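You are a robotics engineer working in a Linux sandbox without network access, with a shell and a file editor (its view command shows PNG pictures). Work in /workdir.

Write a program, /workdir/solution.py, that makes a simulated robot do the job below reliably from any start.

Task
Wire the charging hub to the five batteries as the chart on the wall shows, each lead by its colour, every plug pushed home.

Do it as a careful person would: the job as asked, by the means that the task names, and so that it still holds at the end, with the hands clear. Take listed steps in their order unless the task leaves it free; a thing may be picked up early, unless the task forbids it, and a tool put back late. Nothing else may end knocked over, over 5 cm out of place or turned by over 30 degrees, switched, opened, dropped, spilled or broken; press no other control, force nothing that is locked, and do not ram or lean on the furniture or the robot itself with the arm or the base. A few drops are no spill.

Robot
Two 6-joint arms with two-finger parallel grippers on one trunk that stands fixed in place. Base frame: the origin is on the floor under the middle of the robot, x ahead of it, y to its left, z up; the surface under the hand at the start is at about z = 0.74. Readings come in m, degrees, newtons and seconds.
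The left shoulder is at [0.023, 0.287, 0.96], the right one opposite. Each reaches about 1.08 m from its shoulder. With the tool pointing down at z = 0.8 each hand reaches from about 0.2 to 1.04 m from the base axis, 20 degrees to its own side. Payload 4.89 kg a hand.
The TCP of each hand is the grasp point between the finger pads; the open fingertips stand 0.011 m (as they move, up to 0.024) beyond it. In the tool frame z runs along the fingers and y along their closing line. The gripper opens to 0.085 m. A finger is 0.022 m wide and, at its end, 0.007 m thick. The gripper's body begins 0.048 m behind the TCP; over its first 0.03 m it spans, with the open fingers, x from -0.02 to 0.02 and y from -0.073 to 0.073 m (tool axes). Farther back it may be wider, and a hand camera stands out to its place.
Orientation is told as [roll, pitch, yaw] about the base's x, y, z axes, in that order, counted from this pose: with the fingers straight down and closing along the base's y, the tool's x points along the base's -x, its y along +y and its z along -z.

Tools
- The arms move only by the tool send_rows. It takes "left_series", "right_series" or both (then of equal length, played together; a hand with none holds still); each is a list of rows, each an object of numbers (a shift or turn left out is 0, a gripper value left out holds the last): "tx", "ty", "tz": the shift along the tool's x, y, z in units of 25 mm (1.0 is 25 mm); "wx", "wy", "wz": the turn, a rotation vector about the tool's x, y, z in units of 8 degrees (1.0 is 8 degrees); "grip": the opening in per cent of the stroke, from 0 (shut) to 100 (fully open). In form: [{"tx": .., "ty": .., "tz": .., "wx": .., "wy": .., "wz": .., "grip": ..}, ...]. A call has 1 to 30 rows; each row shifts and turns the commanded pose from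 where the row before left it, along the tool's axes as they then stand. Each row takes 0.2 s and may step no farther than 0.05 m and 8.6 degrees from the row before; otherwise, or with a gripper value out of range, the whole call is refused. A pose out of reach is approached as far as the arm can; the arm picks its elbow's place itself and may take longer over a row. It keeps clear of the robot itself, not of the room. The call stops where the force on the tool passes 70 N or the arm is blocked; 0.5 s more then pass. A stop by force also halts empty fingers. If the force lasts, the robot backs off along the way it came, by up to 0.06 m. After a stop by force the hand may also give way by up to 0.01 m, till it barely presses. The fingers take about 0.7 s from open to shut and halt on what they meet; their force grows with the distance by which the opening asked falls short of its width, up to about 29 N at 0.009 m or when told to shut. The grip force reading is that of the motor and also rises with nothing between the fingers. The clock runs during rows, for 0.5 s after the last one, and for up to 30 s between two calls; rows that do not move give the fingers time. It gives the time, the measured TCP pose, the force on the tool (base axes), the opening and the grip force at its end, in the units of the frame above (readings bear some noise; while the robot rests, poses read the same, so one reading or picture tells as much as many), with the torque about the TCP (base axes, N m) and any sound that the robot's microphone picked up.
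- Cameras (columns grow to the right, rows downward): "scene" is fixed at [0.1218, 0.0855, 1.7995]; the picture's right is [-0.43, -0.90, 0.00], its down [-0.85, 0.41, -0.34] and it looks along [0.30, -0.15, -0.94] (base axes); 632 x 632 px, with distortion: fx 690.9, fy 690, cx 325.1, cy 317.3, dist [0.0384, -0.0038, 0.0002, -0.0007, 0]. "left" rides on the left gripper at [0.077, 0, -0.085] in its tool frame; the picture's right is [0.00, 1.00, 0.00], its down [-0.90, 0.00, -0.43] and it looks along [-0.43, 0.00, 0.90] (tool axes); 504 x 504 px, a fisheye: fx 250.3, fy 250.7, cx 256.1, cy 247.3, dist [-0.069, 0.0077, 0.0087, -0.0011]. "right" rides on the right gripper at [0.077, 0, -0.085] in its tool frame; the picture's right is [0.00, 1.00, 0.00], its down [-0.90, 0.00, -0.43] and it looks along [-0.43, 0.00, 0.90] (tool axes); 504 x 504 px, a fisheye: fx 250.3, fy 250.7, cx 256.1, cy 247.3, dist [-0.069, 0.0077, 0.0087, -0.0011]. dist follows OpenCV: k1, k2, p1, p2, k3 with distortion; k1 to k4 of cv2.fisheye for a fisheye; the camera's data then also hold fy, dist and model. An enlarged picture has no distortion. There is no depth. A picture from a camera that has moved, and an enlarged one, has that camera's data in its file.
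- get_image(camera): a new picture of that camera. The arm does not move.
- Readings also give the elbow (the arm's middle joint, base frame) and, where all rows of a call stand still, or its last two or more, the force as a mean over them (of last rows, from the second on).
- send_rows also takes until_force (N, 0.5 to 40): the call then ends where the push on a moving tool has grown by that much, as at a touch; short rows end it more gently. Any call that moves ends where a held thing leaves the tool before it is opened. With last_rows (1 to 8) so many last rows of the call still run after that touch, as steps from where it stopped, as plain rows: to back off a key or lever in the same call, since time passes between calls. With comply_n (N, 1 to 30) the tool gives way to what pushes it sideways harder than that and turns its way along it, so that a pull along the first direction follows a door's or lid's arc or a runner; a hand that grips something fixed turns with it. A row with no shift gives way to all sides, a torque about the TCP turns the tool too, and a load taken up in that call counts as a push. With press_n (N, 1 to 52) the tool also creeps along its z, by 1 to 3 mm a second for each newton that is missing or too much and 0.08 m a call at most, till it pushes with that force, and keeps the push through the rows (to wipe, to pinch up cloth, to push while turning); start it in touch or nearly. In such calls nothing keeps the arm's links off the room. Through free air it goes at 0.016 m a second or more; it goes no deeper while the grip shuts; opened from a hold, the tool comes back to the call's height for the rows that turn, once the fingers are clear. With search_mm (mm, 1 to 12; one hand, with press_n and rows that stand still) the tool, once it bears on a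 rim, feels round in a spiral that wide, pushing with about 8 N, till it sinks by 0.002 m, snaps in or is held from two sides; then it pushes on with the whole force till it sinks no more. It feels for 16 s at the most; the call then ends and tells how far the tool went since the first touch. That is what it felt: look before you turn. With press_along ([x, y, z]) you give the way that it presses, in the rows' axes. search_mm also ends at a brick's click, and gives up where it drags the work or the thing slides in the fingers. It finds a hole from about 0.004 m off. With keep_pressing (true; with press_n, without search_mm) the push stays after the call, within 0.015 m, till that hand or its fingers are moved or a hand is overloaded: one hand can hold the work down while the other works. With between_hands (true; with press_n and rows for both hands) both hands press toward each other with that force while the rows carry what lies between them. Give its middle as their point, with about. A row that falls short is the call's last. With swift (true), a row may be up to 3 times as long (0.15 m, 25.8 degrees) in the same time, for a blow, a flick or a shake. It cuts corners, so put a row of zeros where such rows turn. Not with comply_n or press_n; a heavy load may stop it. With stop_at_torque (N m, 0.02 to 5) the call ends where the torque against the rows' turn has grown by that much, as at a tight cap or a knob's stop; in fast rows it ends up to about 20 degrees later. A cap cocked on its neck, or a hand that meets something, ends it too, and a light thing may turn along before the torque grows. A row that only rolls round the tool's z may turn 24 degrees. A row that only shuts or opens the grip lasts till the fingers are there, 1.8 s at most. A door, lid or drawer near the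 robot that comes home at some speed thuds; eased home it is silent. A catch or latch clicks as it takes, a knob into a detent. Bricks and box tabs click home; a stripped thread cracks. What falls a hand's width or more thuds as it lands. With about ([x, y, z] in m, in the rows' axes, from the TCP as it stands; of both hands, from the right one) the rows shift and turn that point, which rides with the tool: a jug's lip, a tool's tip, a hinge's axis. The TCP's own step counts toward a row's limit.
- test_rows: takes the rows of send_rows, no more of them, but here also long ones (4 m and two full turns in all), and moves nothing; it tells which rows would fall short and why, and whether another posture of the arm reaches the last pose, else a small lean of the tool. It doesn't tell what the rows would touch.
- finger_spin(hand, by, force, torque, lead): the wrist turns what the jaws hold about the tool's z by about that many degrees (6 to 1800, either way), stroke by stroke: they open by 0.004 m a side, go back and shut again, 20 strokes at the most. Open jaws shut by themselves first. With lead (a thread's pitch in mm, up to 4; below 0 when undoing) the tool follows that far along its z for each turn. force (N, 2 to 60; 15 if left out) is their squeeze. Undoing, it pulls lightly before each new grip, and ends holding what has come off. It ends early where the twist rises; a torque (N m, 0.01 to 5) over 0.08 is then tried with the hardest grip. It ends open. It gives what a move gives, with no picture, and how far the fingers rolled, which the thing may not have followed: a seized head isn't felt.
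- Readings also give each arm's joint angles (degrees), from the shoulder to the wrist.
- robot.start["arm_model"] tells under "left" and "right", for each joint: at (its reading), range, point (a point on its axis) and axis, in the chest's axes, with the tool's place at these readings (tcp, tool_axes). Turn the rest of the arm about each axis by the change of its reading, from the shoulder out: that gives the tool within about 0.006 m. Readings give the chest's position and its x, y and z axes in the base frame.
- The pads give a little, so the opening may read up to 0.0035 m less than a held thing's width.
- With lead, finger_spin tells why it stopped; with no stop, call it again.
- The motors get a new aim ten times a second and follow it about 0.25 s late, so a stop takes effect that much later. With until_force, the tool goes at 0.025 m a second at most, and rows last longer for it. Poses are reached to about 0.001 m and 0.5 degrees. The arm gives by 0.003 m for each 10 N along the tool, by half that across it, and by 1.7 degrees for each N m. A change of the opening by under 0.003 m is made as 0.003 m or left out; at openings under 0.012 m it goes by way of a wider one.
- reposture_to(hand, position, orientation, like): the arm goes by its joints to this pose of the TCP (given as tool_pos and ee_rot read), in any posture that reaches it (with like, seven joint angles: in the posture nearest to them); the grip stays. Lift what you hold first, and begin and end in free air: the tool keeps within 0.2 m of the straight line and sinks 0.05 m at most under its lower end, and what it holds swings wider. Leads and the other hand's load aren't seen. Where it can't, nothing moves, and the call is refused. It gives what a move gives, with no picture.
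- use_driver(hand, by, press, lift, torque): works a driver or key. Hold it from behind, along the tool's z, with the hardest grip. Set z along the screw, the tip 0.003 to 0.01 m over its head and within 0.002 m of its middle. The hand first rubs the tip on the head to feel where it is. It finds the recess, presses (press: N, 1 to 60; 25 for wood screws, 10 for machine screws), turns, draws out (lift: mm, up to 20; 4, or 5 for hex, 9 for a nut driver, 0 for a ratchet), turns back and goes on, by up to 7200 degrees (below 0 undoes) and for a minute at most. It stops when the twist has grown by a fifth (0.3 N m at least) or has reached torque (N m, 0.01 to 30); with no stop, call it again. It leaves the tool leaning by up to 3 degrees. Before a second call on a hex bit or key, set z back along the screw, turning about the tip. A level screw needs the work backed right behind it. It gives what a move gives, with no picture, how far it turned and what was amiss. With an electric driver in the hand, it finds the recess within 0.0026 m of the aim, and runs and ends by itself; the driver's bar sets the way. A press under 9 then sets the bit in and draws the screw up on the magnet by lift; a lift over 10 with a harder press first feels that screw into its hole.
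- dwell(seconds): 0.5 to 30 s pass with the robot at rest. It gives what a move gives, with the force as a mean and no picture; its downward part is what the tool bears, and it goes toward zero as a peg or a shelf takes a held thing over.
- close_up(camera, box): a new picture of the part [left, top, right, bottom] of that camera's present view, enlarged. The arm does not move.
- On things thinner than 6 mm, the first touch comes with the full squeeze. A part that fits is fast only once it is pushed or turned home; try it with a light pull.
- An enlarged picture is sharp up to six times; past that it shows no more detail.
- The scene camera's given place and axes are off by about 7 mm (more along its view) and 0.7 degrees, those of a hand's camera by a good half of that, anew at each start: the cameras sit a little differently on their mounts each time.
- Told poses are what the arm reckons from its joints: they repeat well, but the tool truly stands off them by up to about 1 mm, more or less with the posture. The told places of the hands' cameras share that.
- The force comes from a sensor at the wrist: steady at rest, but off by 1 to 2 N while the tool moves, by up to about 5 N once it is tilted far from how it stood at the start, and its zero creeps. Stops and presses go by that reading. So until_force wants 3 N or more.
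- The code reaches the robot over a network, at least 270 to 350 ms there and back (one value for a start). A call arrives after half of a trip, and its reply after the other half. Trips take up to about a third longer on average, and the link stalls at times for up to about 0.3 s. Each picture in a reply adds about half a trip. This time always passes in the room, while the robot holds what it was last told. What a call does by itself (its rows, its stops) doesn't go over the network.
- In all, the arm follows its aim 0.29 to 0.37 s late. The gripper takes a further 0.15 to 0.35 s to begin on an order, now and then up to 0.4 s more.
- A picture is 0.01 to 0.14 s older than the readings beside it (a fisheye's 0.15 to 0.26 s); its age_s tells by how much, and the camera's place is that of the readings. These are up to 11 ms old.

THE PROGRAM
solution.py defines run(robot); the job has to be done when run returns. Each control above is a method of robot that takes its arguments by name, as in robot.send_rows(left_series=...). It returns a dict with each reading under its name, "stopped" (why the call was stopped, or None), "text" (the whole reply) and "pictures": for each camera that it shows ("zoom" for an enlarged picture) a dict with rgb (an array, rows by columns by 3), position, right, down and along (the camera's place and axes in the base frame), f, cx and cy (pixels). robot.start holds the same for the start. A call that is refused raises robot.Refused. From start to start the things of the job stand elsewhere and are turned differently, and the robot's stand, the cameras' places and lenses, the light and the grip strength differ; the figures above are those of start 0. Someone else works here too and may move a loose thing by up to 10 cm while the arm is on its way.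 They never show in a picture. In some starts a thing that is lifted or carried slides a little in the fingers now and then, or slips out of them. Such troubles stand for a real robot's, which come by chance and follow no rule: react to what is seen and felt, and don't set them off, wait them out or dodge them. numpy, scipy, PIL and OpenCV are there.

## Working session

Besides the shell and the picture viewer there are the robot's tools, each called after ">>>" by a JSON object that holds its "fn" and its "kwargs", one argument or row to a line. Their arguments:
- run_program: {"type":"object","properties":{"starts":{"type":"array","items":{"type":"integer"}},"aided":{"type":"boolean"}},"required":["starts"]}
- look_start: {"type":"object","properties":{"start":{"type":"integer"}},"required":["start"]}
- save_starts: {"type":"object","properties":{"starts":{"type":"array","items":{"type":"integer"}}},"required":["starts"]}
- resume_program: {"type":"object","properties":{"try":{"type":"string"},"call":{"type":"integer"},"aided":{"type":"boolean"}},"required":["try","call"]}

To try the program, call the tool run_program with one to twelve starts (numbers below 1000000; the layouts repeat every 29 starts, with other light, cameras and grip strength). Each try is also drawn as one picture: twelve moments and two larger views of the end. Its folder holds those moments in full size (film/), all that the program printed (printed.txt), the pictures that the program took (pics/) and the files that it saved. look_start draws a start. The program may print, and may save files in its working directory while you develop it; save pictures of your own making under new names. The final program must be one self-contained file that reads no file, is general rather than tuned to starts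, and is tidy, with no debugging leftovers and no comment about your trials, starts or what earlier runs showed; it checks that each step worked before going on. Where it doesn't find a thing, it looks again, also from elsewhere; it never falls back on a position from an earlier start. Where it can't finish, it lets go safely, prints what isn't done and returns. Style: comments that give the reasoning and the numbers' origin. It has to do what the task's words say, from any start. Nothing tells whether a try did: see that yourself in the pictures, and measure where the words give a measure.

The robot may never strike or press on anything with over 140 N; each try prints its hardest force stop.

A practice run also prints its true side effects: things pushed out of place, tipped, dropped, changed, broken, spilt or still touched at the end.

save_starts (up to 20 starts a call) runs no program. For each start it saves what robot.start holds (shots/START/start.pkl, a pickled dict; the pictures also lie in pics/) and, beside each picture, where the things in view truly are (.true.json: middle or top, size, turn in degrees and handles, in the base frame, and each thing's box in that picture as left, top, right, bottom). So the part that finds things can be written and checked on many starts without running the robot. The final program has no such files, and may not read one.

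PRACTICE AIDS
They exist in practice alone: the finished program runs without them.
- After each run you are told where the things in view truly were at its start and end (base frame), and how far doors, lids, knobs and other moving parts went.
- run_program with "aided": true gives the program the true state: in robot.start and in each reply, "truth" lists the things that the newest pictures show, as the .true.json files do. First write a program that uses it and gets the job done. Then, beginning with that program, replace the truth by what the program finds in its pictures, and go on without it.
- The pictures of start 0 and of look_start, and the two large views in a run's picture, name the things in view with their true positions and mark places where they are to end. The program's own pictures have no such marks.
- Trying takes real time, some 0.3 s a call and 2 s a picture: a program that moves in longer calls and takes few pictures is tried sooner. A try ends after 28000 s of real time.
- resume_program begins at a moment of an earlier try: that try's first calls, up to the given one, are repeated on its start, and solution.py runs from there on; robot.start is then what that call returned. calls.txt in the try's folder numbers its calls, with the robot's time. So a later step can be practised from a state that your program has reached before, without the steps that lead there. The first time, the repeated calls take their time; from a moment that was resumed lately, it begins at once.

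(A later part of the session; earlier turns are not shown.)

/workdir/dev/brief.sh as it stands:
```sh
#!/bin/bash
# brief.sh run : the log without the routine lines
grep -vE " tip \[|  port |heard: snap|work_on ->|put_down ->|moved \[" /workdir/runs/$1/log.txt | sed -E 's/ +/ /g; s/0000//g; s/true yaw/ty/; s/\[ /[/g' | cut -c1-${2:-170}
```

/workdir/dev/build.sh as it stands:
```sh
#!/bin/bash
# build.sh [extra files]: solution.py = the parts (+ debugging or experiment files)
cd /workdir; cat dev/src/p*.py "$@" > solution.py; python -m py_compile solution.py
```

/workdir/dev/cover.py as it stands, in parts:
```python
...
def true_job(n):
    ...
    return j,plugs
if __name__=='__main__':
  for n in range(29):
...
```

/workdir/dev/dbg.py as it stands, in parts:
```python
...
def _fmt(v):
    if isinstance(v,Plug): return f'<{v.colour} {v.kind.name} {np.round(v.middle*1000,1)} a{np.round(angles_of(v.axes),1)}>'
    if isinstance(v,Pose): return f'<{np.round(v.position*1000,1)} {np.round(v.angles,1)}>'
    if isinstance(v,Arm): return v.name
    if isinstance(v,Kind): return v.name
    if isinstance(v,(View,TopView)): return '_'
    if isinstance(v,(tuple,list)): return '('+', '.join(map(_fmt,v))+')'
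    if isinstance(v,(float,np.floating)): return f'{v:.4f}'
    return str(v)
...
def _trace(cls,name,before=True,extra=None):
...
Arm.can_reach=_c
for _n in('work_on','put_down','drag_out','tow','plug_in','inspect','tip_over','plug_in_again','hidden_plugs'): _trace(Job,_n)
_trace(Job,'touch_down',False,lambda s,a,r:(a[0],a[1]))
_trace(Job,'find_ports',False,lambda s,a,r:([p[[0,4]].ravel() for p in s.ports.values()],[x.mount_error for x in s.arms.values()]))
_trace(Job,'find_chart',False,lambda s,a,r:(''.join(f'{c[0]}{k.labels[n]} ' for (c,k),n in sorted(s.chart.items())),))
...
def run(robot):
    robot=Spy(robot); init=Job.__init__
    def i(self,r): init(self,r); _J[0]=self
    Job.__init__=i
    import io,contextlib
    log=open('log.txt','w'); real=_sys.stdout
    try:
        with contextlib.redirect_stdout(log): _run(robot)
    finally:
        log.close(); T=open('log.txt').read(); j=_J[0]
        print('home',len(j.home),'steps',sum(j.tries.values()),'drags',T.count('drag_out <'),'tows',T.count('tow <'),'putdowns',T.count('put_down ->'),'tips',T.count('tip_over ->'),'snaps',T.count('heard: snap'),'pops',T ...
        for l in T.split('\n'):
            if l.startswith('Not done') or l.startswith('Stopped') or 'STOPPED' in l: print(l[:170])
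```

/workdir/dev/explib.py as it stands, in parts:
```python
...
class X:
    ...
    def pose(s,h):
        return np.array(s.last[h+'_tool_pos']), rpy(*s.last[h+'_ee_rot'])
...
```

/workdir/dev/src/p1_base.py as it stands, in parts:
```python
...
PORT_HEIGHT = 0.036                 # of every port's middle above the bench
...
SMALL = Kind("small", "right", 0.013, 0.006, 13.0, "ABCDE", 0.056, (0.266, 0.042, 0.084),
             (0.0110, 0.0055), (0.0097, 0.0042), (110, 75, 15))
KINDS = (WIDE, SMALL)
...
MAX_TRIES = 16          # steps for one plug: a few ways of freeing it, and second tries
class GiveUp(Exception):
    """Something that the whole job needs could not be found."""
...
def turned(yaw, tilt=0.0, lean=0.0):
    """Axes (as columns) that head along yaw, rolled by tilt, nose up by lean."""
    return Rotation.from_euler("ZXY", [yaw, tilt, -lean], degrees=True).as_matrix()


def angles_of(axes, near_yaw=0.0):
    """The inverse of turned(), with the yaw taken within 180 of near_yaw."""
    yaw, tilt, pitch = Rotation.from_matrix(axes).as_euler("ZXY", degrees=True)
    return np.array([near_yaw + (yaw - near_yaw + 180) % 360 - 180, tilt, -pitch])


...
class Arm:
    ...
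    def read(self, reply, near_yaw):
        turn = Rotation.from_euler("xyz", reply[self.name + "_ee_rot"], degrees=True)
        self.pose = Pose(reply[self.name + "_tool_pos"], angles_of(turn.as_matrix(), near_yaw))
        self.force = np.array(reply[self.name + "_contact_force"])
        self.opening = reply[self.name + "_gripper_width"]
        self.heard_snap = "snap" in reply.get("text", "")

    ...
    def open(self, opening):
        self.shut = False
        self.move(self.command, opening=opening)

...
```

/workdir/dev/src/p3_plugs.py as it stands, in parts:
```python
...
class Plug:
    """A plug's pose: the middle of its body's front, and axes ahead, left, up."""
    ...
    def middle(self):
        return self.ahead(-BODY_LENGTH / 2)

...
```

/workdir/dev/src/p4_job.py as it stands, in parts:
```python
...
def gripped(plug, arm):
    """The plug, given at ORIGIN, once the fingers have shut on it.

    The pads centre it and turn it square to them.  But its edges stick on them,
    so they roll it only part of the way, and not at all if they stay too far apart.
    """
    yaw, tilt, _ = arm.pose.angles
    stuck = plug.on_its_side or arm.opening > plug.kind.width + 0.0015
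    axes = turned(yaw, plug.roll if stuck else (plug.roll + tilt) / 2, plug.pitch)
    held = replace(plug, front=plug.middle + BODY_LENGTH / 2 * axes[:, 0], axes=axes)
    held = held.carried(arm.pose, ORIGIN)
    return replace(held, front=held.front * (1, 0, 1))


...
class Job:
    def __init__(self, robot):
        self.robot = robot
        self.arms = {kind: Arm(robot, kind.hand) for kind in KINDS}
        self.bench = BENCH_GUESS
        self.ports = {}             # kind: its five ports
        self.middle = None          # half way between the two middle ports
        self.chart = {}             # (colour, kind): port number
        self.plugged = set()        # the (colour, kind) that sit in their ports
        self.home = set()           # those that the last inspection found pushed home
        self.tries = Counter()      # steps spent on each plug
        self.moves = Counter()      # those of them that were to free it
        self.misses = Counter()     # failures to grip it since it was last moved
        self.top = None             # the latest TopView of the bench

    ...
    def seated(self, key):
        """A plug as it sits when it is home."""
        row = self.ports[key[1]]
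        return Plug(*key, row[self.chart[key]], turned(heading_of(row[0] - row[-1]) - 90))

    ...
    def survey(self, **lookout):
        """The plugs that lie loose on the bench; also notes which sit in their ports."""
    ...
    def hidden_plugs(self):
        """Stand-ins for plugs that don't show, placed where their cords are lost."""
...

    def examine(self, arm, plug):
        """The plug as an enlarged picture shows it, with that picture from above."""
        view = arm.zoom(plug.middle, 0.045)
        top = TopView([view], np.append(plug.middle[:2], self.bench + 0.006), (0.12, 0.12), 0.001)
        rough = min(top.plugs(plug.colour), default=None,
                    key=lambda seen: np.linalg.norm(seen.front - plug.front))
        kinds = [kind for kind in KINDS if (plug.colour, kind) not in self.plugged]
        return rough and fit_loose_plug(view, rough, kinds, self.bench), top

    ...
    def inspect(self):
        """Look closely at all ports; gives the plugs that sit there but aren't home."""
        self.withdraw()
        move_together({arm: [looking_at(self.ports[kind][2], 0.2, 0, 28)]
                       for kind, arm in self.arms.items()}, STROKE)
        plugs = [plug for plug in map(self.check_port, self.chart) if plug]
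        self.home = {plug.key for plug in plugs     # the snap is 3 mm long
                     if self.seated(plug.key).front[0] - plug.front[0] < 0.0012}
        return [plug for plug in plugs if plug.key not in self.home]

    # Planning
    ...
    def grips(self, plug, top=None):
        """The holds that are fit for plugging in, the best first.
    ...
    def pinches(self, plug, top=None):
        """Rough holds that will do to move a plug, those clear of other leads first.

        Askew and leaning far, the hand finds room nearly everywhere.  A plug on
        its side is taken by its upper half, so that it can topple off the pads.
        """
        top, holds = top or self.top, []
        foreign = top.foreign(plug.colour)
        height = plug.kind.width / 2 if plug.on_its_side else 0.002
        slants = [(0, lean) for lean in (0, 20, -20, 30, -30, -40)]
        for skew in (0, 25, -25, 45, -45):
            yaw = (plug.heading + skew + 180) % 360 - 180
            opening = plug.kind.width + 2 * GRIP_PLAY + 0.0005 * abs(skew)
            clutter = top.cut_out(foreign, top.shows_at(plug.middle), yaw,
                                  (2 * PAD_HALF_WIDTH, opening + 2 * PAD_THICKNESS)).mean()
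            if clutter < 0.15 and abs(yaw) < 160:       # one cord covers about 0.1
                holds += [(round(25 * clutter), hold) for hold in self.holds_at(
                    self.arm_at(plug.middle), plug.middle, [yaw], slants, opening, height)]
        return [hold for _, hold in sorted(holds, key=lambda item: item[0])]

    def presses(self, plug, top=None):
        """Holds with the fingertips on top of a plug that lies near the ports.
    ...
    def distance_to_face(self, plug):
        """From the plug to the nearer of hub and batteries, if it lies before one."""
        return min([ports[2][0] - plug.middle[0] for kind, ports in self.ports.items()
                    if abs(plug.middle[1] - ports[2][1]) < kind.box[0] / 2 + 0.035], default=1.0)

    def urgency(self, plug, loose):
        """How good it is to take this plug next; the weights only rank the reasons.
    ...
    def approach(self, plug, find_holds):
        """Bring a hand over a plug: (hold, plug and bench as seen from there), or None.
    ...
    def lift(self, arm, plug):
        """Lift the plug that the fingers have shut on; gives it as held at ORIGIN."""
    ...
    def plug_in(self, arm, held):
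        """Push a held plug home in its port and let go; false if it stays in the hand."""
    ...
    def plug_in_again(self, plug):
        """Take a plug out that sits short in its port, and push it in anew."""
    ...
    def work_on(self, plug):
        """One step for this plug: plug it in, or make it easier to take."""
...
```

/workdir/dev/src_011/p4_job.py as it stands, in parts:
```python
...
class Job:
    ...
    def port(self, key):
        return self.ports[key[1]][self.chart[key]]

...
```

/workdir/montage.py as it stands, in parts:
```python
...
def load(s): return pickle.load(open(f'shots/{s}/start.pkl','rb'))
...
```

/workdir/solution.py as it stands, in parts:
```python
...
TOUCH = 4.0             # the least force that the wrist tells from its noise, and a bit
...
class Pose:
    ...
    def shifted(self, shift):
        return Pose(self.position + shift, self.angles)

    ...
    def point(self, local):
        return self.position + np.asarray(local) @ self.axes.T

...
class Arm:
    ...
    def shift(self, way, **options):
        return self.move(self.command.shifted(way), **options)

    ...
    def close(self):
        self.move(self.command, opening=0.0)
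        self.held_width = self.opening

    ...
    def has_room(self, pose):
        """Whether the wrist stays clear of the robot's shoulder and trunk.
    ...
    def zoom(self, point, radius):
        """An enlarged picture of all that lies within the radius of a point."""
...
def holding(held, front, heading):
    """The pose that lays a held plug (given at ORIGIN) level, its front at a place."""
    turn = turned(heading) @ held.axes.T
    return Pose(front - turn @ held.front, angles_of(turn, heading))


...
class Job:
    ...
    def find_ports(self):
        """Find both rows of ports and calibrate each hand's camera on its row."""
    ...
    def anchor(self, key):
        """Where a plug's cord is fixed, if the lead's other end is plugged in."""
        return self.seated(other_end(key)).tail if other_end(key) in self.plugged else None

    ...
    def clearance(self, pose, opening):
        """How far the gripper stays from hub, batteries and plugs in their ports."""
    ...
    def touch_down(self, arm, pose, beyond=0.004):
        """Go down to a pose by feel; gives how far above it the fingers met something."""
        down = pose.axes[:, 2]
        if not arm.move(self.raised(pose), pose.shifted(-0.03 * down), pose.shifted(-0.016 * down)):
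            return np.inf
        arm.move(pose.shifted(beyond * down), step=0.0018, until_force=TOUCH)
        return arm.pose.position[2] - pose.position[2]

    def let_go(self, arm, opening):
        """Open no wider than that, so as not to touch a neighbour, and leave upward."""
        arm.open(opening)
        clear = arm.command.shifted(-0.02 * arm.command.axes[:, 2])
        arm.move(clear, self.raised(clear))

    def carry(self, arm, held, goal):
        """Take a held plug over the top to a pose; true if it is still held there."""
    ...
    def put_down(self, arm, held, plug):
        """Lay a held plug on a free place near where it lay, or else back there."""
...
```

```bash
                self.misses[key] += 1   # there is no such hold: a second try would be no use
                return None
            plug, top = self.examine(arm, plug)
            if plug is None:
                return None
        return None

    def touch_down(self, arm, pose, beyond=0.004):
        """Go down to a pose by feel; gives how far above it the fingers met something."""
        down = pose.axes[:, 2]
        if not arm.move(self.raised(pose), pose.shifted(-0.03 * down), pose.shifted(-0.016 * down)):
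            return np.inf
        arm.move(pose.shifted(beyond * down), step=0.0018, until_force=TOUCH)
        return arm.pose.position[2] - pose.position[2]

    def let_go(self, arm, opening):
        """Open no wider than that, so as not to touch a neighbour, and leave upward."""
        arm.open(opening)
        clear = arm.command.shifted(-0.02 * arm.command.axes[:, 2])
        arm.move(clear, self.raised(clear))

    def lift(self, arm, plug):
        """Lift the plug that the fingers have shut on; gives it as held at ORIGIN."""
        held = gripped(plug, arm)
        clear = arm.command.shifted(-0.02 * arm.command.axes[:, 2])
        # Backing off slackens the cord and draws the blade from under other leads.
        back = clear.shifted(-0.015 * turned(plug.heading)[:, 0])
        if self.clearance(back, arm.opening) > 0.002 and arm.has_room(back):
            clear = back
        arm.move(clear, self.raised(clear))
        return held

    def carry(self, arm, held, goal):
        """Take a held plug over the top to a pose; true if the hand got there."""
        self.make_room(arm, goal)
        start, over = self.raised(arm.command), self.raised(goal)
        if not arm.can_reach(start, over, goal):
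            return False
        anchor = self.anchor(held.key)
        if anchor is None or np.linalg.norm(goal.position - anchor) < 0.7 * CORD_LENGTH:
            return arm.move(start, over, goal, goal)
        # Little slack is left: go the last 0.1 m by feel, in case the cord is caught.
        near = next(pose for pose in arm.steps([start, over])
                    if np.linalg.norm(pose.position - over.position) < 0.1)
        near = Pose(near.position, over.angles)
        return arm.move(start, near) and arm.move(over, goal, goal, until_force=12)

    # Handling loose plugs

    def pick_up(self, plug):
        """Grip and lift a plug: (arm, the plug as held at ORIGIN), or None.

        The opening tells whether the plug, and nothing else, is held.
        """
        found = self.approach(plug, self.grips)
        if not found:
            return None
        (arm, pose, opening), plug, top = found
        width, upright = plug.kind.width, not pose.angles[1:].any()
        height = self.touch_down(arm, pose)
        if height < (0.0055 if upright else 0.002):     # upright fingers may stand on a cord
            may_pinch, cord_beside = upright and height < 0.003, any(top.crowding(plug))
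            if not (may_pinch and cord_beside):
                arm.close()
            if may_pinch and (cord_beside or arm.opening > width + 0.0009):
                arm.move(arm.command.shifted(0.0045 * Z), opening=opening)      # above any cord
                arm.close()
            # A plug that its cord has rolled up may be caught across its edges.
            widest = np.hypot(width, BODY_THICKNESS) + 0.0005 if abs(plug.roll) > 12 else width + 0.0015
            if arm.holds(width) and arm.opening < widest:
                return arm, self.lift(arm, plug)
        self.let_go(arm, opening)
        return None

    def layings(self, arm, held, plug):
        """Poses that lay a held plug on a free place, pointing away from its other end.

        One that was on its side is rolled 45 degrees, which is past its balance.
        """
        anchor = self.anchor(plug.key)
        rolls = (45, -45, 90)[::1] if plug.on_its_side else (0,)
        for place in self.free_places(plug):
            heading = plug.heading if anchor is None else heading_of(place - anchor)
            heading = np.clip(heading, -120, 120)       # well within the last joint's range
            front = place + BODY_LENGTH / 2 * turned(heading)[:, 0]
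            for tilt in ((45, -45) if plug.on_its_side else (0,)):
                roll = held.roll + tilt if plug.on_its_side else 0.0
                pose = holding(held, front, heading, roll)
                if arm.has_room(pose) and self.clearance(pose, 0.03) > 0.004:
                    yield pose

    def put_down(self, arm, held, plug):
        """Lay a held plug on a free place, or else back where it lay."""
        back = holding(held, plug.front, plug.heading, plug.roll)
        for pose in (*islice(self.layings(arm, held, plug), 8), back):
            if not arm.holds(2 * CORD_RADIUS):
                break
            if self.carry(arm, held, pose.shifted(0.018 * Z)):
                arm.shift(-0.022 * Z, step=0.0018, until_force=TOUCH)
                arm.shift(0.0001 * abs(pose.angles[1]) * Z)     # a tilted hand opens downward
                break
        self.let_go(arm, max(arm.opening, held.kind.width) + 2 * GRIP_PLAY)

    def move_aside(self, plug):
        """Pinch a plug anyhow and lay it on a free place."""
        found = self.approach(plug, self.pinches)
        if found:
            (arm, pose, opening), plug, _ = found
            if self.touch_down(arm, pose, beyond=0.0) < 0.003:
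                arm.close()
            if arm.holds(BODY_THICKNESS):
                self.put_down(arm, self.lift(arm, plug), plug)
            else:
                self.let_go(arm, opening)
        return bool(found)

    def drag_out(self, plug):
        """Draw a plug that lies too near the ports outward under the fingertips.

        They grip its top only a little better than the bench grips its underside.
        So they go slowly, and stop before they can have slipped to within 5 mm of
        its edge, where they would roll it over.
        """
        found = self.approach(plug, self.presses)
        if found:
            (arm, pose, _), plug, _ = found
            if -0.0025 < self.touch_down(arm, pose) < 0.006:
                spare = (pose.position - plug.middle)[0] + PAD_HALF_WIDTH + plug.kind.width / 2 - 0.005
                arm.shift(-0.002 * Z)       # about 7 N
                arm.shift(-np.clip(2 * spare, 0.01, 0.029) * X, step=0.001, until_force=12)
            arm.move(self.raised(arm.command))
        return bool(found)

    def tow_routes(self, plug):
        """(hold on the cord, where to take it), nearest to the plug first."""
        foreign, places = self.top.foreign(plug.colour), self.free_places(plug)
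        anchor, slants = self.anchor(plug.key), [(0, 0), (6, 0), (-6, 0)]
        for cord in self.top.trace_cord(plug)[2:50:2]:
            if not cord.shows or self.top.cut_out(foreign, cord.point, cord.heading, (0.03, 0.038)).any():
                continue
            arm = self.arm_at(cord.point)
            yaw = (cord.heading + 100) % 180 - 100      # a cord can be gripped either way round
            hold = next(self.holds_at(arm, cord.point, [yaw], slants, 0.018), None)
            for place in places if hold else []:
                way = place - plug.middle
                turn = (heading_of(-way) - cord.heading + 180) % 360 - 180
                if abs(turn) > 65 or np.linalg.norm(way) < 0.035:
                    continue
                # The plug trails behind the fingers, so they go on past its new place.
                beyond = place + np.linalg.norm(cord.point - plug.middle) * unit(way)
                if beyond[0] > self.middle[0] - 0.05 or anchor is not None and (
                        np.linalg.norm(beyond - anchor) > 0.85 * (CORD_LENGTH - cord.length)):
                    continue
                end = standing_on(self.bench + 0.008, beyond, (yaw + turn, 0, 0), hold.opening)
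                if arm.has_room(end) and self.clearance(end, hold.opening) > 0.005:
                    yield hold, end
                    break

    def tow(self, plug):
        """Pull a plug to a free place by its cord."""
        for (arm, pose, opening), end in islice(self.tow_routes(plug), 6):
            self.make_room(arm, end)
            path = pose.shifted(0.02 * Z), end.shifted(0.015 * Z), end
            if arm.can_reach(self.raised(pose), *path) and self.go_over(arm, pose, opening):
                if self.touch_down(arm, self.onto_cord(arm, pose, plug.colour)) < 0.002:
                    arm.close()
                    if arm.opening < 2 * CORD_RADIUS + 0.001 and arm.move(path[0]):
                        arm.move(*path[1:], until_force=6)      # in case the cord is caught
                self.let_go(arm, opening)
                return True
        return False

    def onto_cord(self, arm, pose, colour):
        """The pose, shifted sideways to where a look from above shows the cord."""
        point = np.append(pose.point(FINGERTIP * Z)[:2], self.bench + CORD_RADIUS)
        top = TopView([arm.zoom(point, 0.04)], point, (0.08, 0.08), 0.001)
        across = top.cut_out(top.strength[colour], point, pose.angles[0], (0.016, 0.04)).mean(1)
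        score, (right, _) = best_match(cv2.blur(across[None], (3, 1)))
        shifted = pose.shifted(-right * top.resolution * turned(pose.angles[0])[:, 1])
        return shifted if score > 0.3 and self.clearance(shifted, arm.opening) > 0.002 else pose

    # Plugging in

    def plug_in(self, arm, held):
        """Push a held plug home in its port and let go; false if it stays in the hand."""
        kind, seated = held.kind, self.seated(held.key)
        port, (ahead, left, _) = seated.front, seated.axes.T

        def pose_at(tip):
            return holding(held, tip - kind.blade * ahead, seated.heading)

        def tip_miss():
            return held.carried(ORIGIN, arm.pose).tip - port

        def fits():
            return (held and arm.holds(kind.width)
                    and self.clearance(pose_at(port + kind.blade * ahead), kind.width) > 0.0005)

        # From here the camera sees plug and port in one picture, so that its own
        # errors drop out.  A leaning hand must hold the plug lower for that.
        look_from = pose_at(port - 0.012 * ahead - 0.00015 * abs(held.pitch) * Z)
        if not (arm.holds(kind.width) and self.clearance(look_from, kind.width) > 0.002
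                and self.carry(arm, held, look_from)):
            return False
        held, view = self.measure_hold(arm, held, HELD)
        seen_port = find_port(view, kind, port, 0.004, margin=0.001)
        port = port if seen_port is None else (port + seen_port) / 2
        # A port takes a blade that is about 1 mm off, so these aims cover twice that.
        for number, (aside, up) in enumerate(((0, 0), (0, 0), (0, -1.4), (0, 1.4), (1, 0), (-1, 0))):
            if number:
                # Touching the face above the port tells the camera how far away the plug is.
                arm.move(pose_at(port - 0.006 * ahead + 0.005 * Z))
                arm.shift(0.014 * ahead, step=0.0012, until_force=TOUCH)
                held, _ = self.measure_hold(arm, held, SLID,
                                            lambda plug: (plug.tip - port) @ ahead / 0.0004)
                arm.shift(-0.005 * ahead)
            if not fits():
                return False
            aim = 0.001 * (aside * left + up * Z)
            arm.move(pose_at(port + aim - 0.006 * ahead))
            arm.shift(aim - 0.003 * ahead - tip_miss())     # the arm misses by up to 1 mm
            if self.push_home(arm, kind, ahead, lambda: tip_miss() @ ahead):
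                self.let_go(arm, kind.width + 2 * GRIP_PLAY)
                self.plugged.add(held.key)
                return True
        return False

    @staticmethod
    def measure_hold(arm, held, spread, contact=None):
        """How the plug sits in the fingers now, for it may have slid; and the picture."""
        guess = held.carried(ORIGIN, arm.pose)
        view = arm.zoom(guess.ahead(-0.012), 0.032)
        seen, share = Outline(view, guess).fit(guess, spread, contact)
        return seen.carried(arm.pose, ORIGIN) if share > 0.4 else None, view

    @staticmethod
    def push_home(arm, kind, ahead, depth):
        """Push the plug in; true if it is fast, else it is drawn out again.

        Only if a light push gets the blade into the port follows a firm one,
        just over the 30 N that a plug may need.  A plug that snaps is home; if
        none is heard, it must be deep enough and stand a light pull.
        """
        arm.shift((kind.blade + 0.006 - depth()) * ahead, step=0.0012, until_force=12)
        if depth() > 0.001 and not arm.heard_snap:
            arm.shift(0.016 * ahead, step=0.0012, until_force=31)
        snapped = arm.heard_snap
        arm.relax()
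        if snapped:
            return True
        deep = depth() > kind.blade - 0.0015
        pull = {"step": 0.0015, "until_force": 6} if deep else {}
        return not arm.shift(-(depth() + 0.006) * ahead, **pull) and deep and arm.holds(kind.width)

    def plug_in_again(self, plug):
        """Take a plug out that sits short in its port, and push it in anew."""
        self.tries[plug.key] += 1
        arm, opening = self.arms[plug.kind], plug.kind.width + 2 * GRIP_PLAY
        pose = standing_on(plug.middle[2] - BODY_THICKNESS / 2, plug.ahead(-GRIP_PLACE),
                           (plug.heading, 0, 0), opening)
        self.withdraw()
        if not self.go_over(arm, pose, opening):
            return
        if self.touch_down(arm, pose, beyond=0.0) < 0.003:
            arm.close()
        if not arm.holds(plug.kind.width):
            self.let_go(arm, opening)
            return
        held = gripped(plug, arm)
        arm.shift(-0.015 * plug.axes[:, 0], step=0.003)
        self.plugged.discard(plug.key)
        if not self.plug_in(arm, held):
            self.put_down(arm, held, plug.moved((-0.07, 0, BODY_THICKNESS / 2 - PORT_HEIGHT)))

    # The whole

    def work_on(self, plug):
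        """One step for this plug: plug it in, or make it easier to take."""
        key = plug.key
        self.tries[key] += 1
        if self.misses[key] >= 2:
            self.moves[key] += 1
            ways = self.move_aside, self.drag_out, self.tow
            if any(way(plug) for way in (ways if self.moves[key] % 4 else ways[::-1])):
                self.misses[key] = 0
                return
        grip = self.pick_up(plug)
        self.misses[key] = 0 if grip else self.misses[key] + 1
        if grip and not self.plug_in(*grip):
            self.put_down(*grip, plug)

    def wire(self):
        self.find_ports()
        self.learn_colours()
        self.find_chart()
        while True:
            loose = [] if len(self.plugged) == len(self.chart) else (
                self.survey() or self.survey(back=0.02, out=0.02, height=0.32) or self.hidden_plugs())
            if loose:
                self.work_on(max(loose, key=lambda plug: self.urgency(plug, loose)))
                continue
            believed = set(self.plugged)
            short = [plug for plug in self.inspect() if self.tries[plug.key] < MAX_TRIES]
            if len(self.home) == len(self.chart):
                return
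            if short:
                self.plug_in_again(short[0])
            elif believed <= self.plugged:
                raise GiveUp("some plugs could not be found, gripped or pushed home")

    def stand_clear(self):
        """End with open hands, well above everything."""
        for arm in self.arms.values():
            if arm.shut:
                self.let_go(arm, arm.opening + 2 * GRIP_PLAY)
        if self.middle is not None:
            self.withdraw()


def run(robot):
    job = Job(robot)
    try:
        job.wire()
    except (GiveUp, robot.Refused) as reason:
        print(f"Stopped early: {reason}.")
        for colour, kind in ((colour, kind) for colour in COLOURS for kind in KINDS):
            if (colour, kind) not in job.home:
                print(f"Not done: the {colour} lead's {kind.name} plug is not known to be home.")
    job.stand_clear()
E
python - <<'E'
def sub(path, old, new):
    s=open(path).read(); assert s.count(old)==1, old
    open(path,'w').write(s.replace(old,new))
sub('/workdir/dev/src/p1_base.py','''BODY_LENGTH, BODY_THICKNESS, BODY_ROUNDING''','''WALL_DISTANCE = 0.16                # behind the ports
BODY_LENGTH, BODY_THICKNESS, BODY_ROUNDING''')
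sub('/workdir/dev/src/p4_job.py','''        rolls = (45, -45, 90)[::1] if plug.on_its_side else (0,)
''','')
E
cd /workdir; python dev/cover.py | head -5
```

```text
0 0.49 10 
1 0.59 10 yW(0.563,0.13,d26,h82)
2 0.49 10 
3 0.44 10 rS(0.429,-0.17,d10,h-79) bS(0.237,-0.41,d1000,h-90)
4 0.59 10 
```

```bash
cd /workdir && python - <<'E'
def sub(path, old, new):
    s=open(path).read(); assert s.count(old)==1, old
    open(path,'w').write(s.replace(old,new))
p4='dev/src/p4_job.py'
sub(p4,'''    axes = turned(yaw, plug.roll if stuck else (plug.roll + tilt) / 2, plug.pitch)
''','''    axes = turned(yaw, 0, plug.pitch) @ turned(0, plug.roll if stuck else (plug.roll + tilt) / 2)
''')
sub(p4,'''            for tilt in ((45, -45) if plug.on_its_side else (0,)):
                roll = held.roll + tilt if plug.on_its_side else 0.0
''','''            for roll in (plug.roll + 45, plug.roll - 45) if plug.on_its_side else (0,):
''')
sub(p4,'''        self.home = set()           # those that the last inspection found pushed home
''','''        self.short = {}             # those of them that were seen not to be home, as Plug
''')
sub(p4,'''        """Look closely at all ports; gives the plugs that sit there but aren't home."""''','''        """Look closely at all ports; true if every plug is there and home."""''')
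sub(p4,'''        plugs = [plug for plug in map(self.check_port, self.chart) if plug]
        self.home = {plug.key for plug in plugs     # the snap is 3 mm long
                     if self.seated(plug.key).front[0] - plug.front[0] < 0.0012}
        return [plug for plug in plugs if plug.key not in self.home]
''','''        self.short = {plug.key: plug for plug in map(self.check_port, self.chart)
                      if plug and (self.seated(plug.key).front - plug.front)[0] > 0.0012}
        return len(self.plugged) == len(self.chart) and not self.short
''')
sub(p4,'''        self.plugged.discard(plug.key)
        if not self.plug_in(arm, held):''','''        self.plugged.discard(plug.key)
        del self.short[plug.key]
        if not self.plug_in(arm, held):''')
s=open(p4).read()
a=s.index('        while True:\n            loose = []'); b=s.index('    def stand_clear')
s=s[:a]+'''        for _ in range(len(self.chart) * MAX_TRIES):
            loose = self.loose_plugs()
            if loose:
                self.work_on(max(loose, key=lambda plug: self.urgency(plug, loose)))
                continue
            believed = set(self.plugged)
            if self.inspect():
                return
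            short = [plug for key, plug in self.short.items() if self.tries[key] < MAX_TRIES]
            if short:
                self.plug_in_again(short[0])
            elif believed <= self.plugged:
                break
        raise GiveUp("some plugs could not be found, gripped or pushed home")

'''+s[b:]
open(p4,'w').write(s)
sub(p4,'''    def examine(self, arm, plug):''','''    def loose_plugs(self):
        """The plugs still to be worked on; if none shows, look from higher up as well."""
        if len(self.plugged) == len(self.chart):
            return []
        return self.survey() or self.survey(back=0.02, out=0.02, height=0.32) or self.hidden_plugs()

    def examine(self, arm, plug):''')
sub(p4,'''            if (colour, kind) not in job.home:
                print(f"Not done: the {colour} lead's {kind.name} plug is not known to be home.")''','''            if (colour, kind) not in job.plugged - job.short.keys():
                print(f"Not done: the {colour} lead's {kind.name} plug is not home in its port.")''')
d='dev/dbg.py'
sub(d,"""'inspect','tip_over','plug_in_again'""","""'inspect','move_aside','plug_in_again'""")
sub(d,"""print('home',len(j.home),""","""print('home',len(j.plugged-j.short.keys()),""")
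sub(d,"""'tips',T.count('tip_over ->')""","""'asides',T.count('move_aside -> True')""")
sub(d,"""T.count('drag_out <'),'tows',T.count('tow <')""","""T.count('drag_out -> True'),'tows',T.count('tow -> True')""")
sub(d,"""a{np.round(angles_of(v.axes),1)}>'""","""a{np.round([v.heading,v.roll,v.pitch],1)}>'""")
sub(d,"""_trace(Job,'touch_down',False,lambda s,a,r:(a[0],a[1]))""","""_trace(Job,'touch_down',False,lambda s,a,r:(a[0],a[1]))
_trace(Job,'carry',False,lambda s,a,r:(a[2],))""")
E
cat > dev/resume_tpl.py <<'E'

# ---- resume hook
_run2=run
def run(robot):
    import glob
    RUN,N,START=__ARGS__
    dl,dr=[_pk.load(open(glob.glob(f'/workdir/runs/{RUN}/v{n:03d}_look_*.pkl')[0],'rb')) for n in (N-1,N)]
    st=dict(_pk.load(open(f'/workdir/shots/{START}/start.pkl','rb')))
    r=robot.dwell(seconds=0.5); st.update({k:v for k,v in r.items() if k!='pictures'})
    st['pictures']={c:robot.get_image(camera=c)['pictures'][c] for c in('left','right')}
    class R:
        start=st; Refused=robot.Refused
        def __getattr__(s,n): return getattr(robot,n)
    KN={k.name:k for k in KINDS}
    def fp(j):
        j.ports={KN[k]:p for k,p in dl['ports'].items()}; j.middle=np.mean([p[2] for p in j.ports.values()],axis=0); j.bench=j.middle[2]-PORT_HEIGHT
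        j.chart={(c,KN[k]):n for (c,k),n in dl['chart'].items()}; j.plugged={(c,KN[k]) for c,k in dl['home']}
        for arm,d in zip(j.arms.values(),(dl,dr)): arm.mount_error=d['err']; arm.bench_chroma=d['chroma']
    Job.find_ports=fp; Job.learn_colours=Job.find_chart=lambda j:None
    ONLY=__ONLY__
    if ONLY:
        lp=Job.loose_plugs
        def lp2(j):
            l=[p for p in lp(j) if p.colour[0]+p.kind.name[0].upper() in ONLY]
            if not l: raise GiveUp('experiment over')
            return l
        Job.loose_plugs=lp2
    _run2(R())
E
cat > dev/mkresume.sh <<'E'
#!/bin/bash
# mkresume.sh run n start "only list"
sed "s/__ARGS__/('$1',$2,$3)/; s/__ONLY__/'$4'.split()/" /workdir/dev/resume_tpl.py > /workdir/dev/resume.py
/workdir/dev/build.sh dev/dbg0.py dev/dbg.py dev/resume.py
E
chmod +x dev/mkresume.sh
cat > dev/t1.py <<'E'
exec(open('/workdir/dev/cover.py').read().split("if __name__")[0])
class T0:
    resolution=0.0015
    def foreign(s,c): return np.zeros((10,10),np.float32)
    def cut_out(s,*a): return np.zeros(1)
    def shows_at(s,p): return p
for n in range(29):
    j,plugs=true_job(n); out=[]; j.top=T0()
    for p in plugs:
        if not j.grips(p):
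            h=j.pinches(p); out.append(f'{p.colour[0]}{p.kind.name[0].upper()}({p.middle[0]:.3f},{p.middle[1]:.2f},d{j.distance_to_face(p)*1000:.0f}) {len(h)} {h[0].pose.angles.round() if h else ""} pr{len(j.presses(p))} |')
    print(n,' '.join(out))
j,plugs=true_job(27); j.top=T0()
for x in (0.195,0.205,0.22,0.24):
    print(x,[ (len(j.grips(p)),len(j.pinches(p))) for y in np.arange(-0.1,-0.62,-0.05) for p in [Plug('blue',SMALL,np.array([x,y,0.7445]),turned(-90))]])
E
python dev/t1.py; sed -n 100,108p runs/013_start23/calls.txt
```

```text
0 
1 yW(0.563,0.13,d26) 0  pr3 |
2 
3 rS(0.429,-0.17,d10) 0  pr2 | bS(0.237,-0.41,d1000) 4 [-65.   0. -40.] pr0 |
4 
5 rW(0.506,0.10,d37) 6 [125.   0. -30.] pr3 | rS(0.533,-0.44,d10) 1 [-117.    0.  -40.] pr2 | yS(0.521,-0.32,d21) 0  pr2 |
6 
7 rW(0.424,0.28,d14) 0  pr3 | yS(0.408,-0.17,d31) 0  pr3 |
8 yW(0.417,0.30,d24) 1 [136.   0. -20.] pr3 | yS(0.429,-0.25,d11) 0  pr2 |
9 rS(0.411,-0.12,d32) 1 [-136.    0.  -40.] pr3 | yW(0.403,0.21,d40) 2 [126.   0. -30.] pr3 |
10 rS(0.400,-0.38,d34) 0  pr3 | gS(0.246,-0.47,d189) 6 [-95.   0. -40.] pr0 |
11 rW(0.431,0.13,d8) 0  pr3 | rS(0.433,-0.42,d6) 3 [-90.   0. -40.] pr3 |
12 yS(0.468,-0.24,d21) 0  pr2 |
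13 
14 yW(0.470,0.22,d15) 8 [102.   0.   0.] pr3 |
15 
16 yS(0.530,-0.32,d8) 0  pr2 |
17 oW(0.240,0.41,d1000) 2 [143.   0.  30.] pr0 |
18 rS(0.407,-0.15,d34) 1 [-131.    0.  -40.] pr3 |
19 gS(0.519,-0.27,d26) 0  pr3 |
20 
21 rS(0.422,-0.27,d16) 0  pr2 |
22 yW(0.409,0.09,d32) 0  pr3 |
23 rW(0.422,0.11,d15) 0  pr3 | bS(0.215,-0.43,d223) 1 [-47.   0. -40.] pr0 |
24 rS(0.501,-0.24,d34) 1 [-132.    0.  -40.] pr3 | yW(0.506,0.25,d29) 1 [29.  0. 30.] pr3 |
25 yS(0.397,-0.35,d39) 0  pr3 |
26 rW(0.476,0.10,d14) 0  pr3 |
27 rS(0.426,-0.22,d13) 0  pr2 | bS(0.219,-0.36,d220) 3 [-115.    0.   30.] pr0 | yS(0.425,-0.30,d14) 0  pr2 |
28 yW(0.454,0.04,d31) 0  pr3 | gS(0.464,-0.42,d21) 0  pr2 |
0.195 [(4, 9), (4, 7), (4, 5), (2, 4), (1, 2), (0, 1), (0, 0), (0, 1), (0, 2), (0, 4), (0, 6)]
0.205 [(4, 10), (4, 7), (4, 5), (3, 4), (1, 4), (0, 2), (0, 0), (0, 1), (0, 3), (0, 4), (0, 6)]
0.22 [(4, 10), (4, 8), (4, 7), (3, 5), (2, 4), (1, 3), (0, 2), (0, 2), (0, 4), (0, 5), (0, 6)]
0.24 [(7, 18), (7, 17), (7, 14), (6, 8), (3, 7), (1, 5), (0, 3), (0, 4), (0, 5), (0, 8), (1, 10)]
100 164.1 s send_rows
101 165.7 s send_rows
102 167.3 s send_rows
103 169.7 s send_rows
104 170.0 s get_image
105 170.4 s get_image
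106 171.8 s test_rows
107 175.8 s send_rows
108 176.1 s close_up
```

```bash
cd /workdir && sed -i 's/for lean in (0, 20, -20, 30, -30, -40)\]/for lean in (0, 20, -20, 30, -30, -40, -50)]/' dev/src/p4_job.py && dev/mkresume.sh 013_start23 37 23 oS
```

```text
(no output)
```

>>> {"fn": "resume_program", "kwargs": {
  "try": "013_start23",
  "call": 105,
  "aided": true
}}

```text
start 23: the program ran to its end; ended at 497 s after 184 calls; force stops 0; side effects: none; picture: runs/019_start23/film.png
truly, at the start (base frame, m): red lead middle [0.413, -0.169, 0.742]; red wide plug middle [0.422, 0.105, 0.744], turned -2.0 degrees; red small plug middle [0.404, -0.442, 0.744], turned 178.0 degrees; blue lead middle [0.222, -0.16, 0.742]; blue wide plug middle [0.23, 0.114, 0.744], turned -3.0 degrees; blue small plug middle [0.215, -0.433, 0.744], turned 178.0 degrees; yellow lead middle [0.371, -0.038, 0.742]; yellow wide plug middle [0.392, 0.236, 0.744], turned -4.0 degrees; yellow small plug middle [0.35, -0.31, 0.744], turned 176.0 degrees; green lead middle [0.313, -0.196, 0.743]; green wide plug middle [0.247, 0.066, 0.745], turned 29.0 degrees; green small plug middle [0.337, -0.468, 0.744], turned -176.0 degrees; orange lead middle [0.291, -0.02, 0.742]; orange wide plug middle [0.324, 0.252, 0.744], turned -7.0 degrees; orange small plug middle [0.259, -0.291, 0.744], turned 173.0 degrees
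truly, at the end (base frame, m): red lead middle [0.407, -0.169, 0.742]; red wide plug middle [0.395, 0.105, 0.744], turned 5.0 degrees; red small plug middle [0.404, -0.442, 0.744], turned 178.0 degrees; blue lead middle [0.191, -0.15, 0.742]; blue wide plug middle [0.225, 0.112, 0.744], turned -25.0 degrees; blue small plug middle [0.215, -0.42, 0.744], turned -178.0 degrees; yellow lead middle [0.344, -0.17, 0.752]; yellow wide plug middle [0.426, 0.045, 0.776], turned -90.0 degrees; yellow small plug middle [0.425, -0.377, 0.776], turned -90.0 degrees; green lead middle [0.304, -0.197, 0.742]; green wide plug middle [0.242, 0.07, 0.745], turned 15.0 degrees; green small plug middle [0.337, -0.468, 0.744], turned -176.0 degrees; orange lead middle [0.257, -0.029, 0.748]; orange wide plug middle [0.426, -0.031, 0.776], turned -90.0 degrees; orange small plug middle [0.267, -0.2, 0.746], turned 163.0 degrees
home 3 steps 16 drags 0 tows 2 putdowns 6 asides 6 snaps 0 pops 0 failedmoves 0 real 910
Stopped early: experiment over.
Not done: the red lead's wide plug is not home in its port.
Not done: the red lead's small plug is not home in its port.
Not done: the orange lead's small plug is not home in its port.
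Not done: the green lead's wide plug is not home in its port.
Not done: the green lead's small plug is not home in its port.
Not done: the blue lead's wide plug is not home in its port.
Not done: the blue lead's small plug is not home in its port.
```

```bash
cd /workdir && dev/brief.sh 019_start23 200 | grep -v "work_on" | sed -E 's/(survey v[0-9]+).*(oS\([^)]*\)).*/\1 \2/' | head -120
```

```text
 2 0.0 survey v002 oS(-171,-290,-93)
 5 179.1 loose v003_examine <orange small [268.6 -292. 747.5] a[-95.2 85. -3.8]> 0.8700 err [-1.2 1. 1.7] ty 124. tilt 90 (0.7400, 0.7530)
 8 184.6 survey v005 oS(-171,-290,-93)
 8 184.6 move_aside <orange small [269.5 -290. 746. ] a[-93. 0. -0.]>
 11 190.4 loose v006_examine <orange small [269.2 -292.3 746.2] a[-94.3 89.8 0.2]> 0.8800 err [-0.6 0.7 0.2] ty 124. tilt 90 (0.7400, 0.7530)
 14 197.1 touch_down -> -0.0005 right <[269.7 -286.6 772.8] [-94.3 0. 20. ]>
 15 198.9 close -> 0.0092 43.1000 z 8.3000
 16 200.5 put_down right <orange small [-3.6 0. -26.4] a[-0. 89.8 -19.8]> <orange small [269.2 -292.3 746.2] a[-94.3 89.8 0.2]>
 18 204.4 carry -> True <[284.6 -234.5 780.9] [-120. -45. 19.8]>
 22 211.9 move_aside -> True
 25 216.9 survey v008 oS(-177,-253,-75)
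 28 222.2 loose v009_examine <orange small [263.3 -255.9 746.2] a[-76.5 88.2 -0. ]> 0.8800 err [-1.1 1. 0.2] ty -133. tilt 90 (0.7400, 0.7530)
 31 227.2 survey v011 oS(-177,-253,-75)
 31 227.2 move_aside <orange small [264. -253.5 746. ] a[-75. 0. -0.]>
 34 232.7 loose v012_examine <orange small [264.1 -256. 746.3] a[-76.2 -90. 0.5]> 0.8800 err [-0.4 1. 0.2] ty -133. tilt 90 (0.7400, 0.7530)
 37 239.4 touch_down -> -0.0002 right <[262.8 -250.5 772.8] [-76.2 0. 20. ]>
 38 241.2 close -> 0.0088 42.8000 z 8.6000
 39 242.8 put_down right <orange small [-3.8 -0. -26.6] a[0. 89.9 -19.4]> <orange small [264.1 -256. 746.3] a[-76.2 -90. 0.5]>
 41 246.8 carry -> True <[284.6 -234.8 781.2] [-120. -44.9 19.4]>
 45 254.2 move_aside -> True
 48 259.2 survey v014 oS(-177,-240,-69)
 51 264.2 loose v015_examine <orange small [263.5 -242.9 746.1] a[-69.8 88.2 -0. ]> 0.8800 err [-1.2 1. 0.1] ty -123. tilt 90 (0.7400, 0.7530)
 54 269.1 survey v017 oS(-177,-240,-69)
 54 269.1 move_aside <orange small [263.8 -239.8 746. ] a[-69. 0. -0.]>
 57 274.6 loose v018_examine <orange small [263.9 -242.6 746.1] a[-69.6 -89.6 0.2]> 0.8800 err [-0.8 1.3 0.1] ty -123. tilt 90 (0.7400, 0.7530)
 60 281.3 touch_down -> -0.0004 right <[261.9 -237.2 772.8] [-69.6 0. 20. ]>
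 61 283.1 close -> 0.0092 42.6000 z 8.6000
 62 284.7 put_down right <orange small [-3.2 -0. -27. ] a[0. -89.6 -19.4]> <orange small [263.9 -242.6 746.1] a[-69.6 -89.6 0.2]>
 64 288.9 carry -> True <[285.1 -234.2 781.3] [-120. -44.9 19.4]>
 68 296.5 move_aside -> True
 71 301.5 survey v020 oS(-177,-237,-66)
 74 306.6 loose v021_examine <orange small [263.7 -239.7 746.2] a[-68.7 88.5 -0.4]> 0.8900 err [-0. 1.2 0.3] ty -126. tilt 90 (0.7400, 0.7530)
 77 311.2 survey v023 oS(-177,-237,-69)
 77 311.2 tow <orange small [263.4 -236.7 746. ] a[-69. 0. -0.]>
 83 322.4 touch_down -> 0. right <[245. -198. 764.] [-61. 0. 0.]>
 84 324.2 close -> 0.0020 43.1000 z 0.
 88 331.9 tow -> True
 91 335.3 survey v026 oS(-189,-199,-45)
 94 339.6 loose v027_examine <orange small [251.1 -200.4 746.1] a[-46.2 -89.8 0. ]> 0.8800 err [-1.3 1.1 0.1] ty -94. tilt 90 (0.7400, 0.7530)
 97 343.9 survey v029 oS(-190,-199,-45)
 97 343.9 move_aside <orange small [251.4 -198.6 746. ] a[-45. 0. -0.]>
 100 348.4 loose v030_examine <orange small [251.8 -200.7 745.9] a[-46.1 -89.3 -0. ]> 0.8900 err [-0.6 0.7 -0.1] ty -94. tilt 90 (0.7400, 0.7530)
 103 354.8 touch_down -> -0.0005 right <[251.8 -200.7 770.5] [-46.1 0. 0. ]>
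 104 356.6 close -> 0.0092 42.7000 z 6.1000
 105 358.2 put_down right <orange small [-0.5 0. -24.2] a[-0. -89.4 -0.1]> <orange small [251.8 -200.7 745.9] a[-46.1 -89.3 -0. ]>
 107 363.2 carry -> True <[265.4 -224. 779.6] [-120. -44.9 0.1]>
 111 370.7 move_aside -> True
 114 375.7 survey v032 oS(-198,-219,-66)
 117 380.8 loose v033_examine <orange small [243.3 -222.5 746.2] a[-65.6 87.6 -0. ]> 0.8900 err [-0.6 0.4 0.2] ty -115. tilt 90 (0.7400, 0.7530)
 120 385.4 survey v035 oS(-198,-219,-66)
 120 385.4 move_aside <orange small [243.2 -219.3 746. ] a[-66. 0. -0.]>
 123 390.4 loose v036_examine <orange small [243.2 -222.4 746.2] a[-65.1 89.7 -0. ]> 0.8300 err [-0.7 0.4 0.2] ty -115. tilt 90 (0.7400, 0.7530)
 126 396.9 touch_down -> -0.0003 right <[247.5 -226.1 772.8] [-40.1 0. -20. ]>
 127 398.7 close -> 0.0092 42.6000 z 9.1000
 128 400.5 put_down right <orange small [3.4 0. -27.4] a[-0. 89.7 20.2]> <orange small [243.2 -222.4 746.2] a[-65.1 89.7 -0. ]>
 130 405.6 carry -> True <[264.2 -230. 781.5] [-120. -45. -20.2]>
 134 413.1 move_aside -> True
 137 418.1 survey v038 oS(-194,-222,-66)
 140 423.2 loose v039_examine <orange small [247.2 -224.6 746.2] a[-65.9 87.9 -0. ]> 0.8900 err [-0.6 1.2 0.2] ty -112. tilt 90 (0.7400, 0.7530)
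 143 427.9 survey v041 oS(-194,-222,-66)
 143 427.9 move_aside <orange small [247.2 -221.7 746. ] a[-66. 0. -0.]>
 146 432.8 loose v042_examine <orange small [247.2 -224.6 746.3] a[-65.4 89.5 -0.4]> 0.8300 err [-0.6 1.3 0.3] ty -112. tilt 90 (0.7400, 0.7530)
 149 439.4 touch_down -> -0.0001 right <[251.5 -228.2 772.8] [-40.4 0. -20. ]>
 150 441.2 close -> 0.0092 42.5000 z 9.2000
 151 442.8 put_down right <orange small [3.6 0. -27.3] a[-0. 89.3 19.6]> <orange small [247.2 -224.6 746.3] a[-65.4 89.5 -0.4]>
 153 447.9 carry -> True <[264.5 -229.5 781.6] [-120. -44.8 -19.6]>
 157 455.4 move_aside -> True
 160 460.4 survey v044 oS(-193,-222,-66)
 163 465.6 loose v045_examine <orange small [247.7 -225.1 746.5] a[-65.9 87.4 -0.8]> 0.8800 err [-1.1 0.8 0.5] ty -104. tilt 90 (0.7400, 0.7530)
 166 470.5 survey v047 oS(-193,-222,-66)
 166 470.5 tow <orange small [247.9 -221.9 746. ] a[-66. 0. -0.]>
 173 482.5 touch_down -> 0. right <[227.7 -184. 764. ] [-62. 0. 0.]>
 174 484.3 close -> 0.0020 42.9000 z 0.
 178 492.3 tow -> True
 181 496.3 survey v050 real 910 rW(-49,102,96) rS(-39,-443,-93) gW(-200,68,102) gS(-106,-468,-87) bW(-218,109,66) bS(-227,-420,-90) MISSING
Stopped early: experiment over.
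Not done: the red lead's wide plug is not home in its port.
Not done: the red lead's small plug is not home in its port.
Not done: the orange lead's small plug is not home in its port.
Not done: the green lead's wide plug is not home in its port.
Not done: the green lead's small plug is not home in its port.
Not done: the blue lead's wide plug is not home in its port.
Not done: the blue lead's small plug is not home in its port.
```

View /workdir/runs/019_start23/film.png

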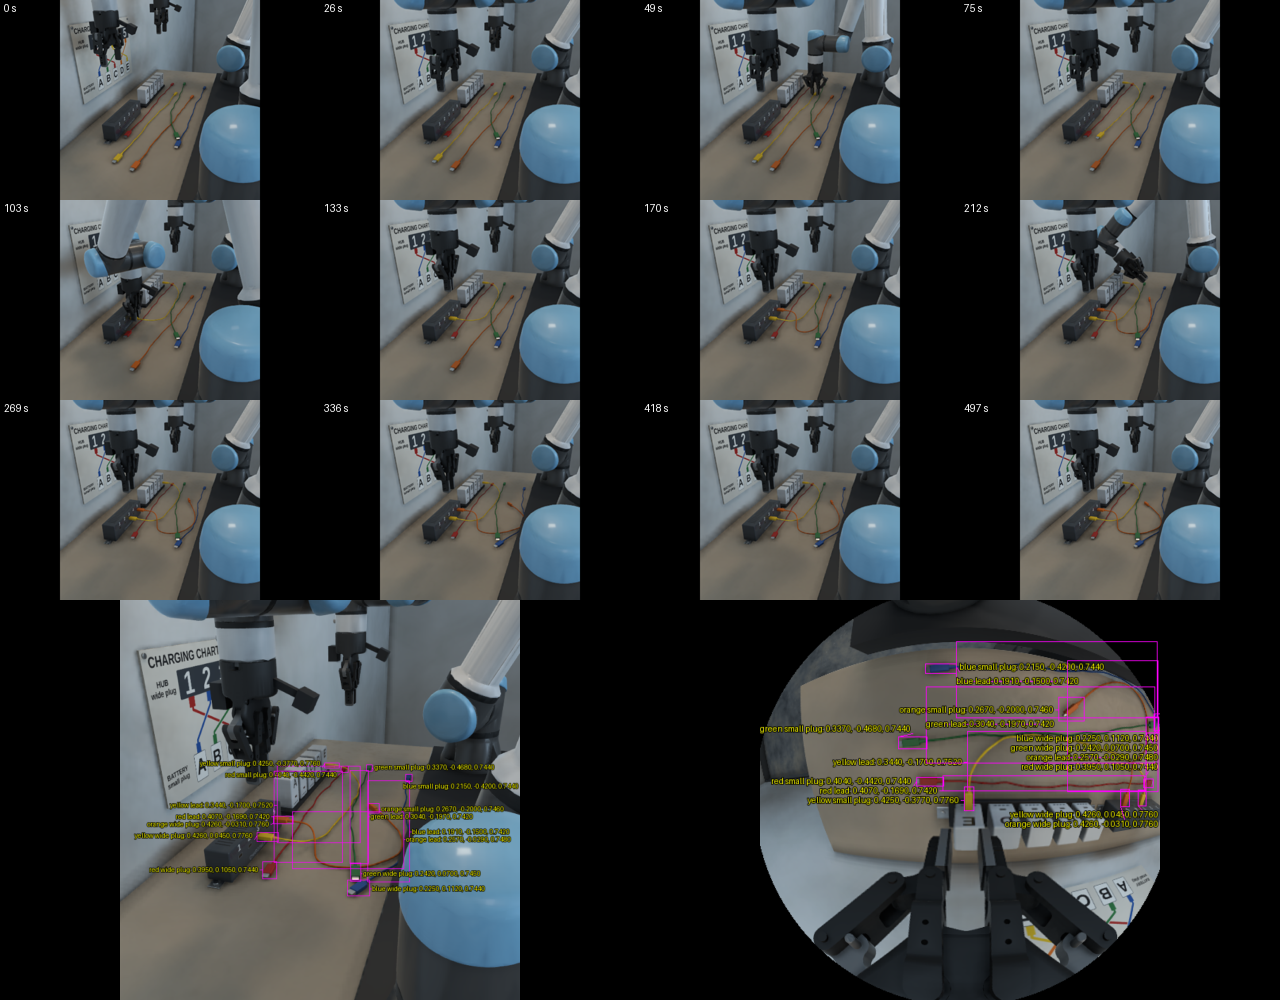

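```bash
cd /workdir && cat > dev/e12.py <<'E'

def _wire(j):
    j.find_ports()
    for (x,y),heading,tilt in PLAN:
        plug=[p for p in j.survey() if p.key==('orange',SMALL)][0]
        found=j.approach(plug,j.pinches)
        (arm,pose,opening),plug,_=found
        j.touch_down(arm,pose,beyond=0.0); arm.close(); held=j.lift(arm,plug)
        pose=holding(held,np.array([x,y,j.bench+0.0045])+0.015*turned(heading)[:,0],heading,plug.roll+tilt)
        print('PLAN',x,y,heading,tilt,'clear',j.clearance(pose,0.03),'room',arm.has_room(pose),'span',np.linalg.norm(pose.position-j.anchor(plug.key)))
        if j.clearance(pose,0.03)>0.003 and j.carry(arm,held,pose.shifted(0.018*Z)):
            arm.shift(-0.022*Z,step=0.0018,until_force=TOUCH); arm.shift(0.0001*abs(tilt)*Z)
            arm.zoom(arm.pose.point(0.02*Z),0.04)
            arm.open(0.02); arm.zoom(arm.pose.point(0.02*Z),0.04); print('after opening',_TRUTH.get('orange small plug'))
            j.let_go(arm,0.02)
        else: j.put_down(arm,held,plug)
    plug=[p for p in j.survey() if p.key==('orange',SMALL)][0]
    j.approach(plug,j.pinches)
Job.wire=_wire
PLAN=[((0.355,-0.37),-95,0),((0.355,-0.46),-95,0),((0.29,-0.26),-40,45),((0.29,-0.26),-60,-45)]
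E
dev/mkresume.sh 013_start23 37 23 "" && cat dev/e12.py >> solution.py
```

```text
(no output)
```

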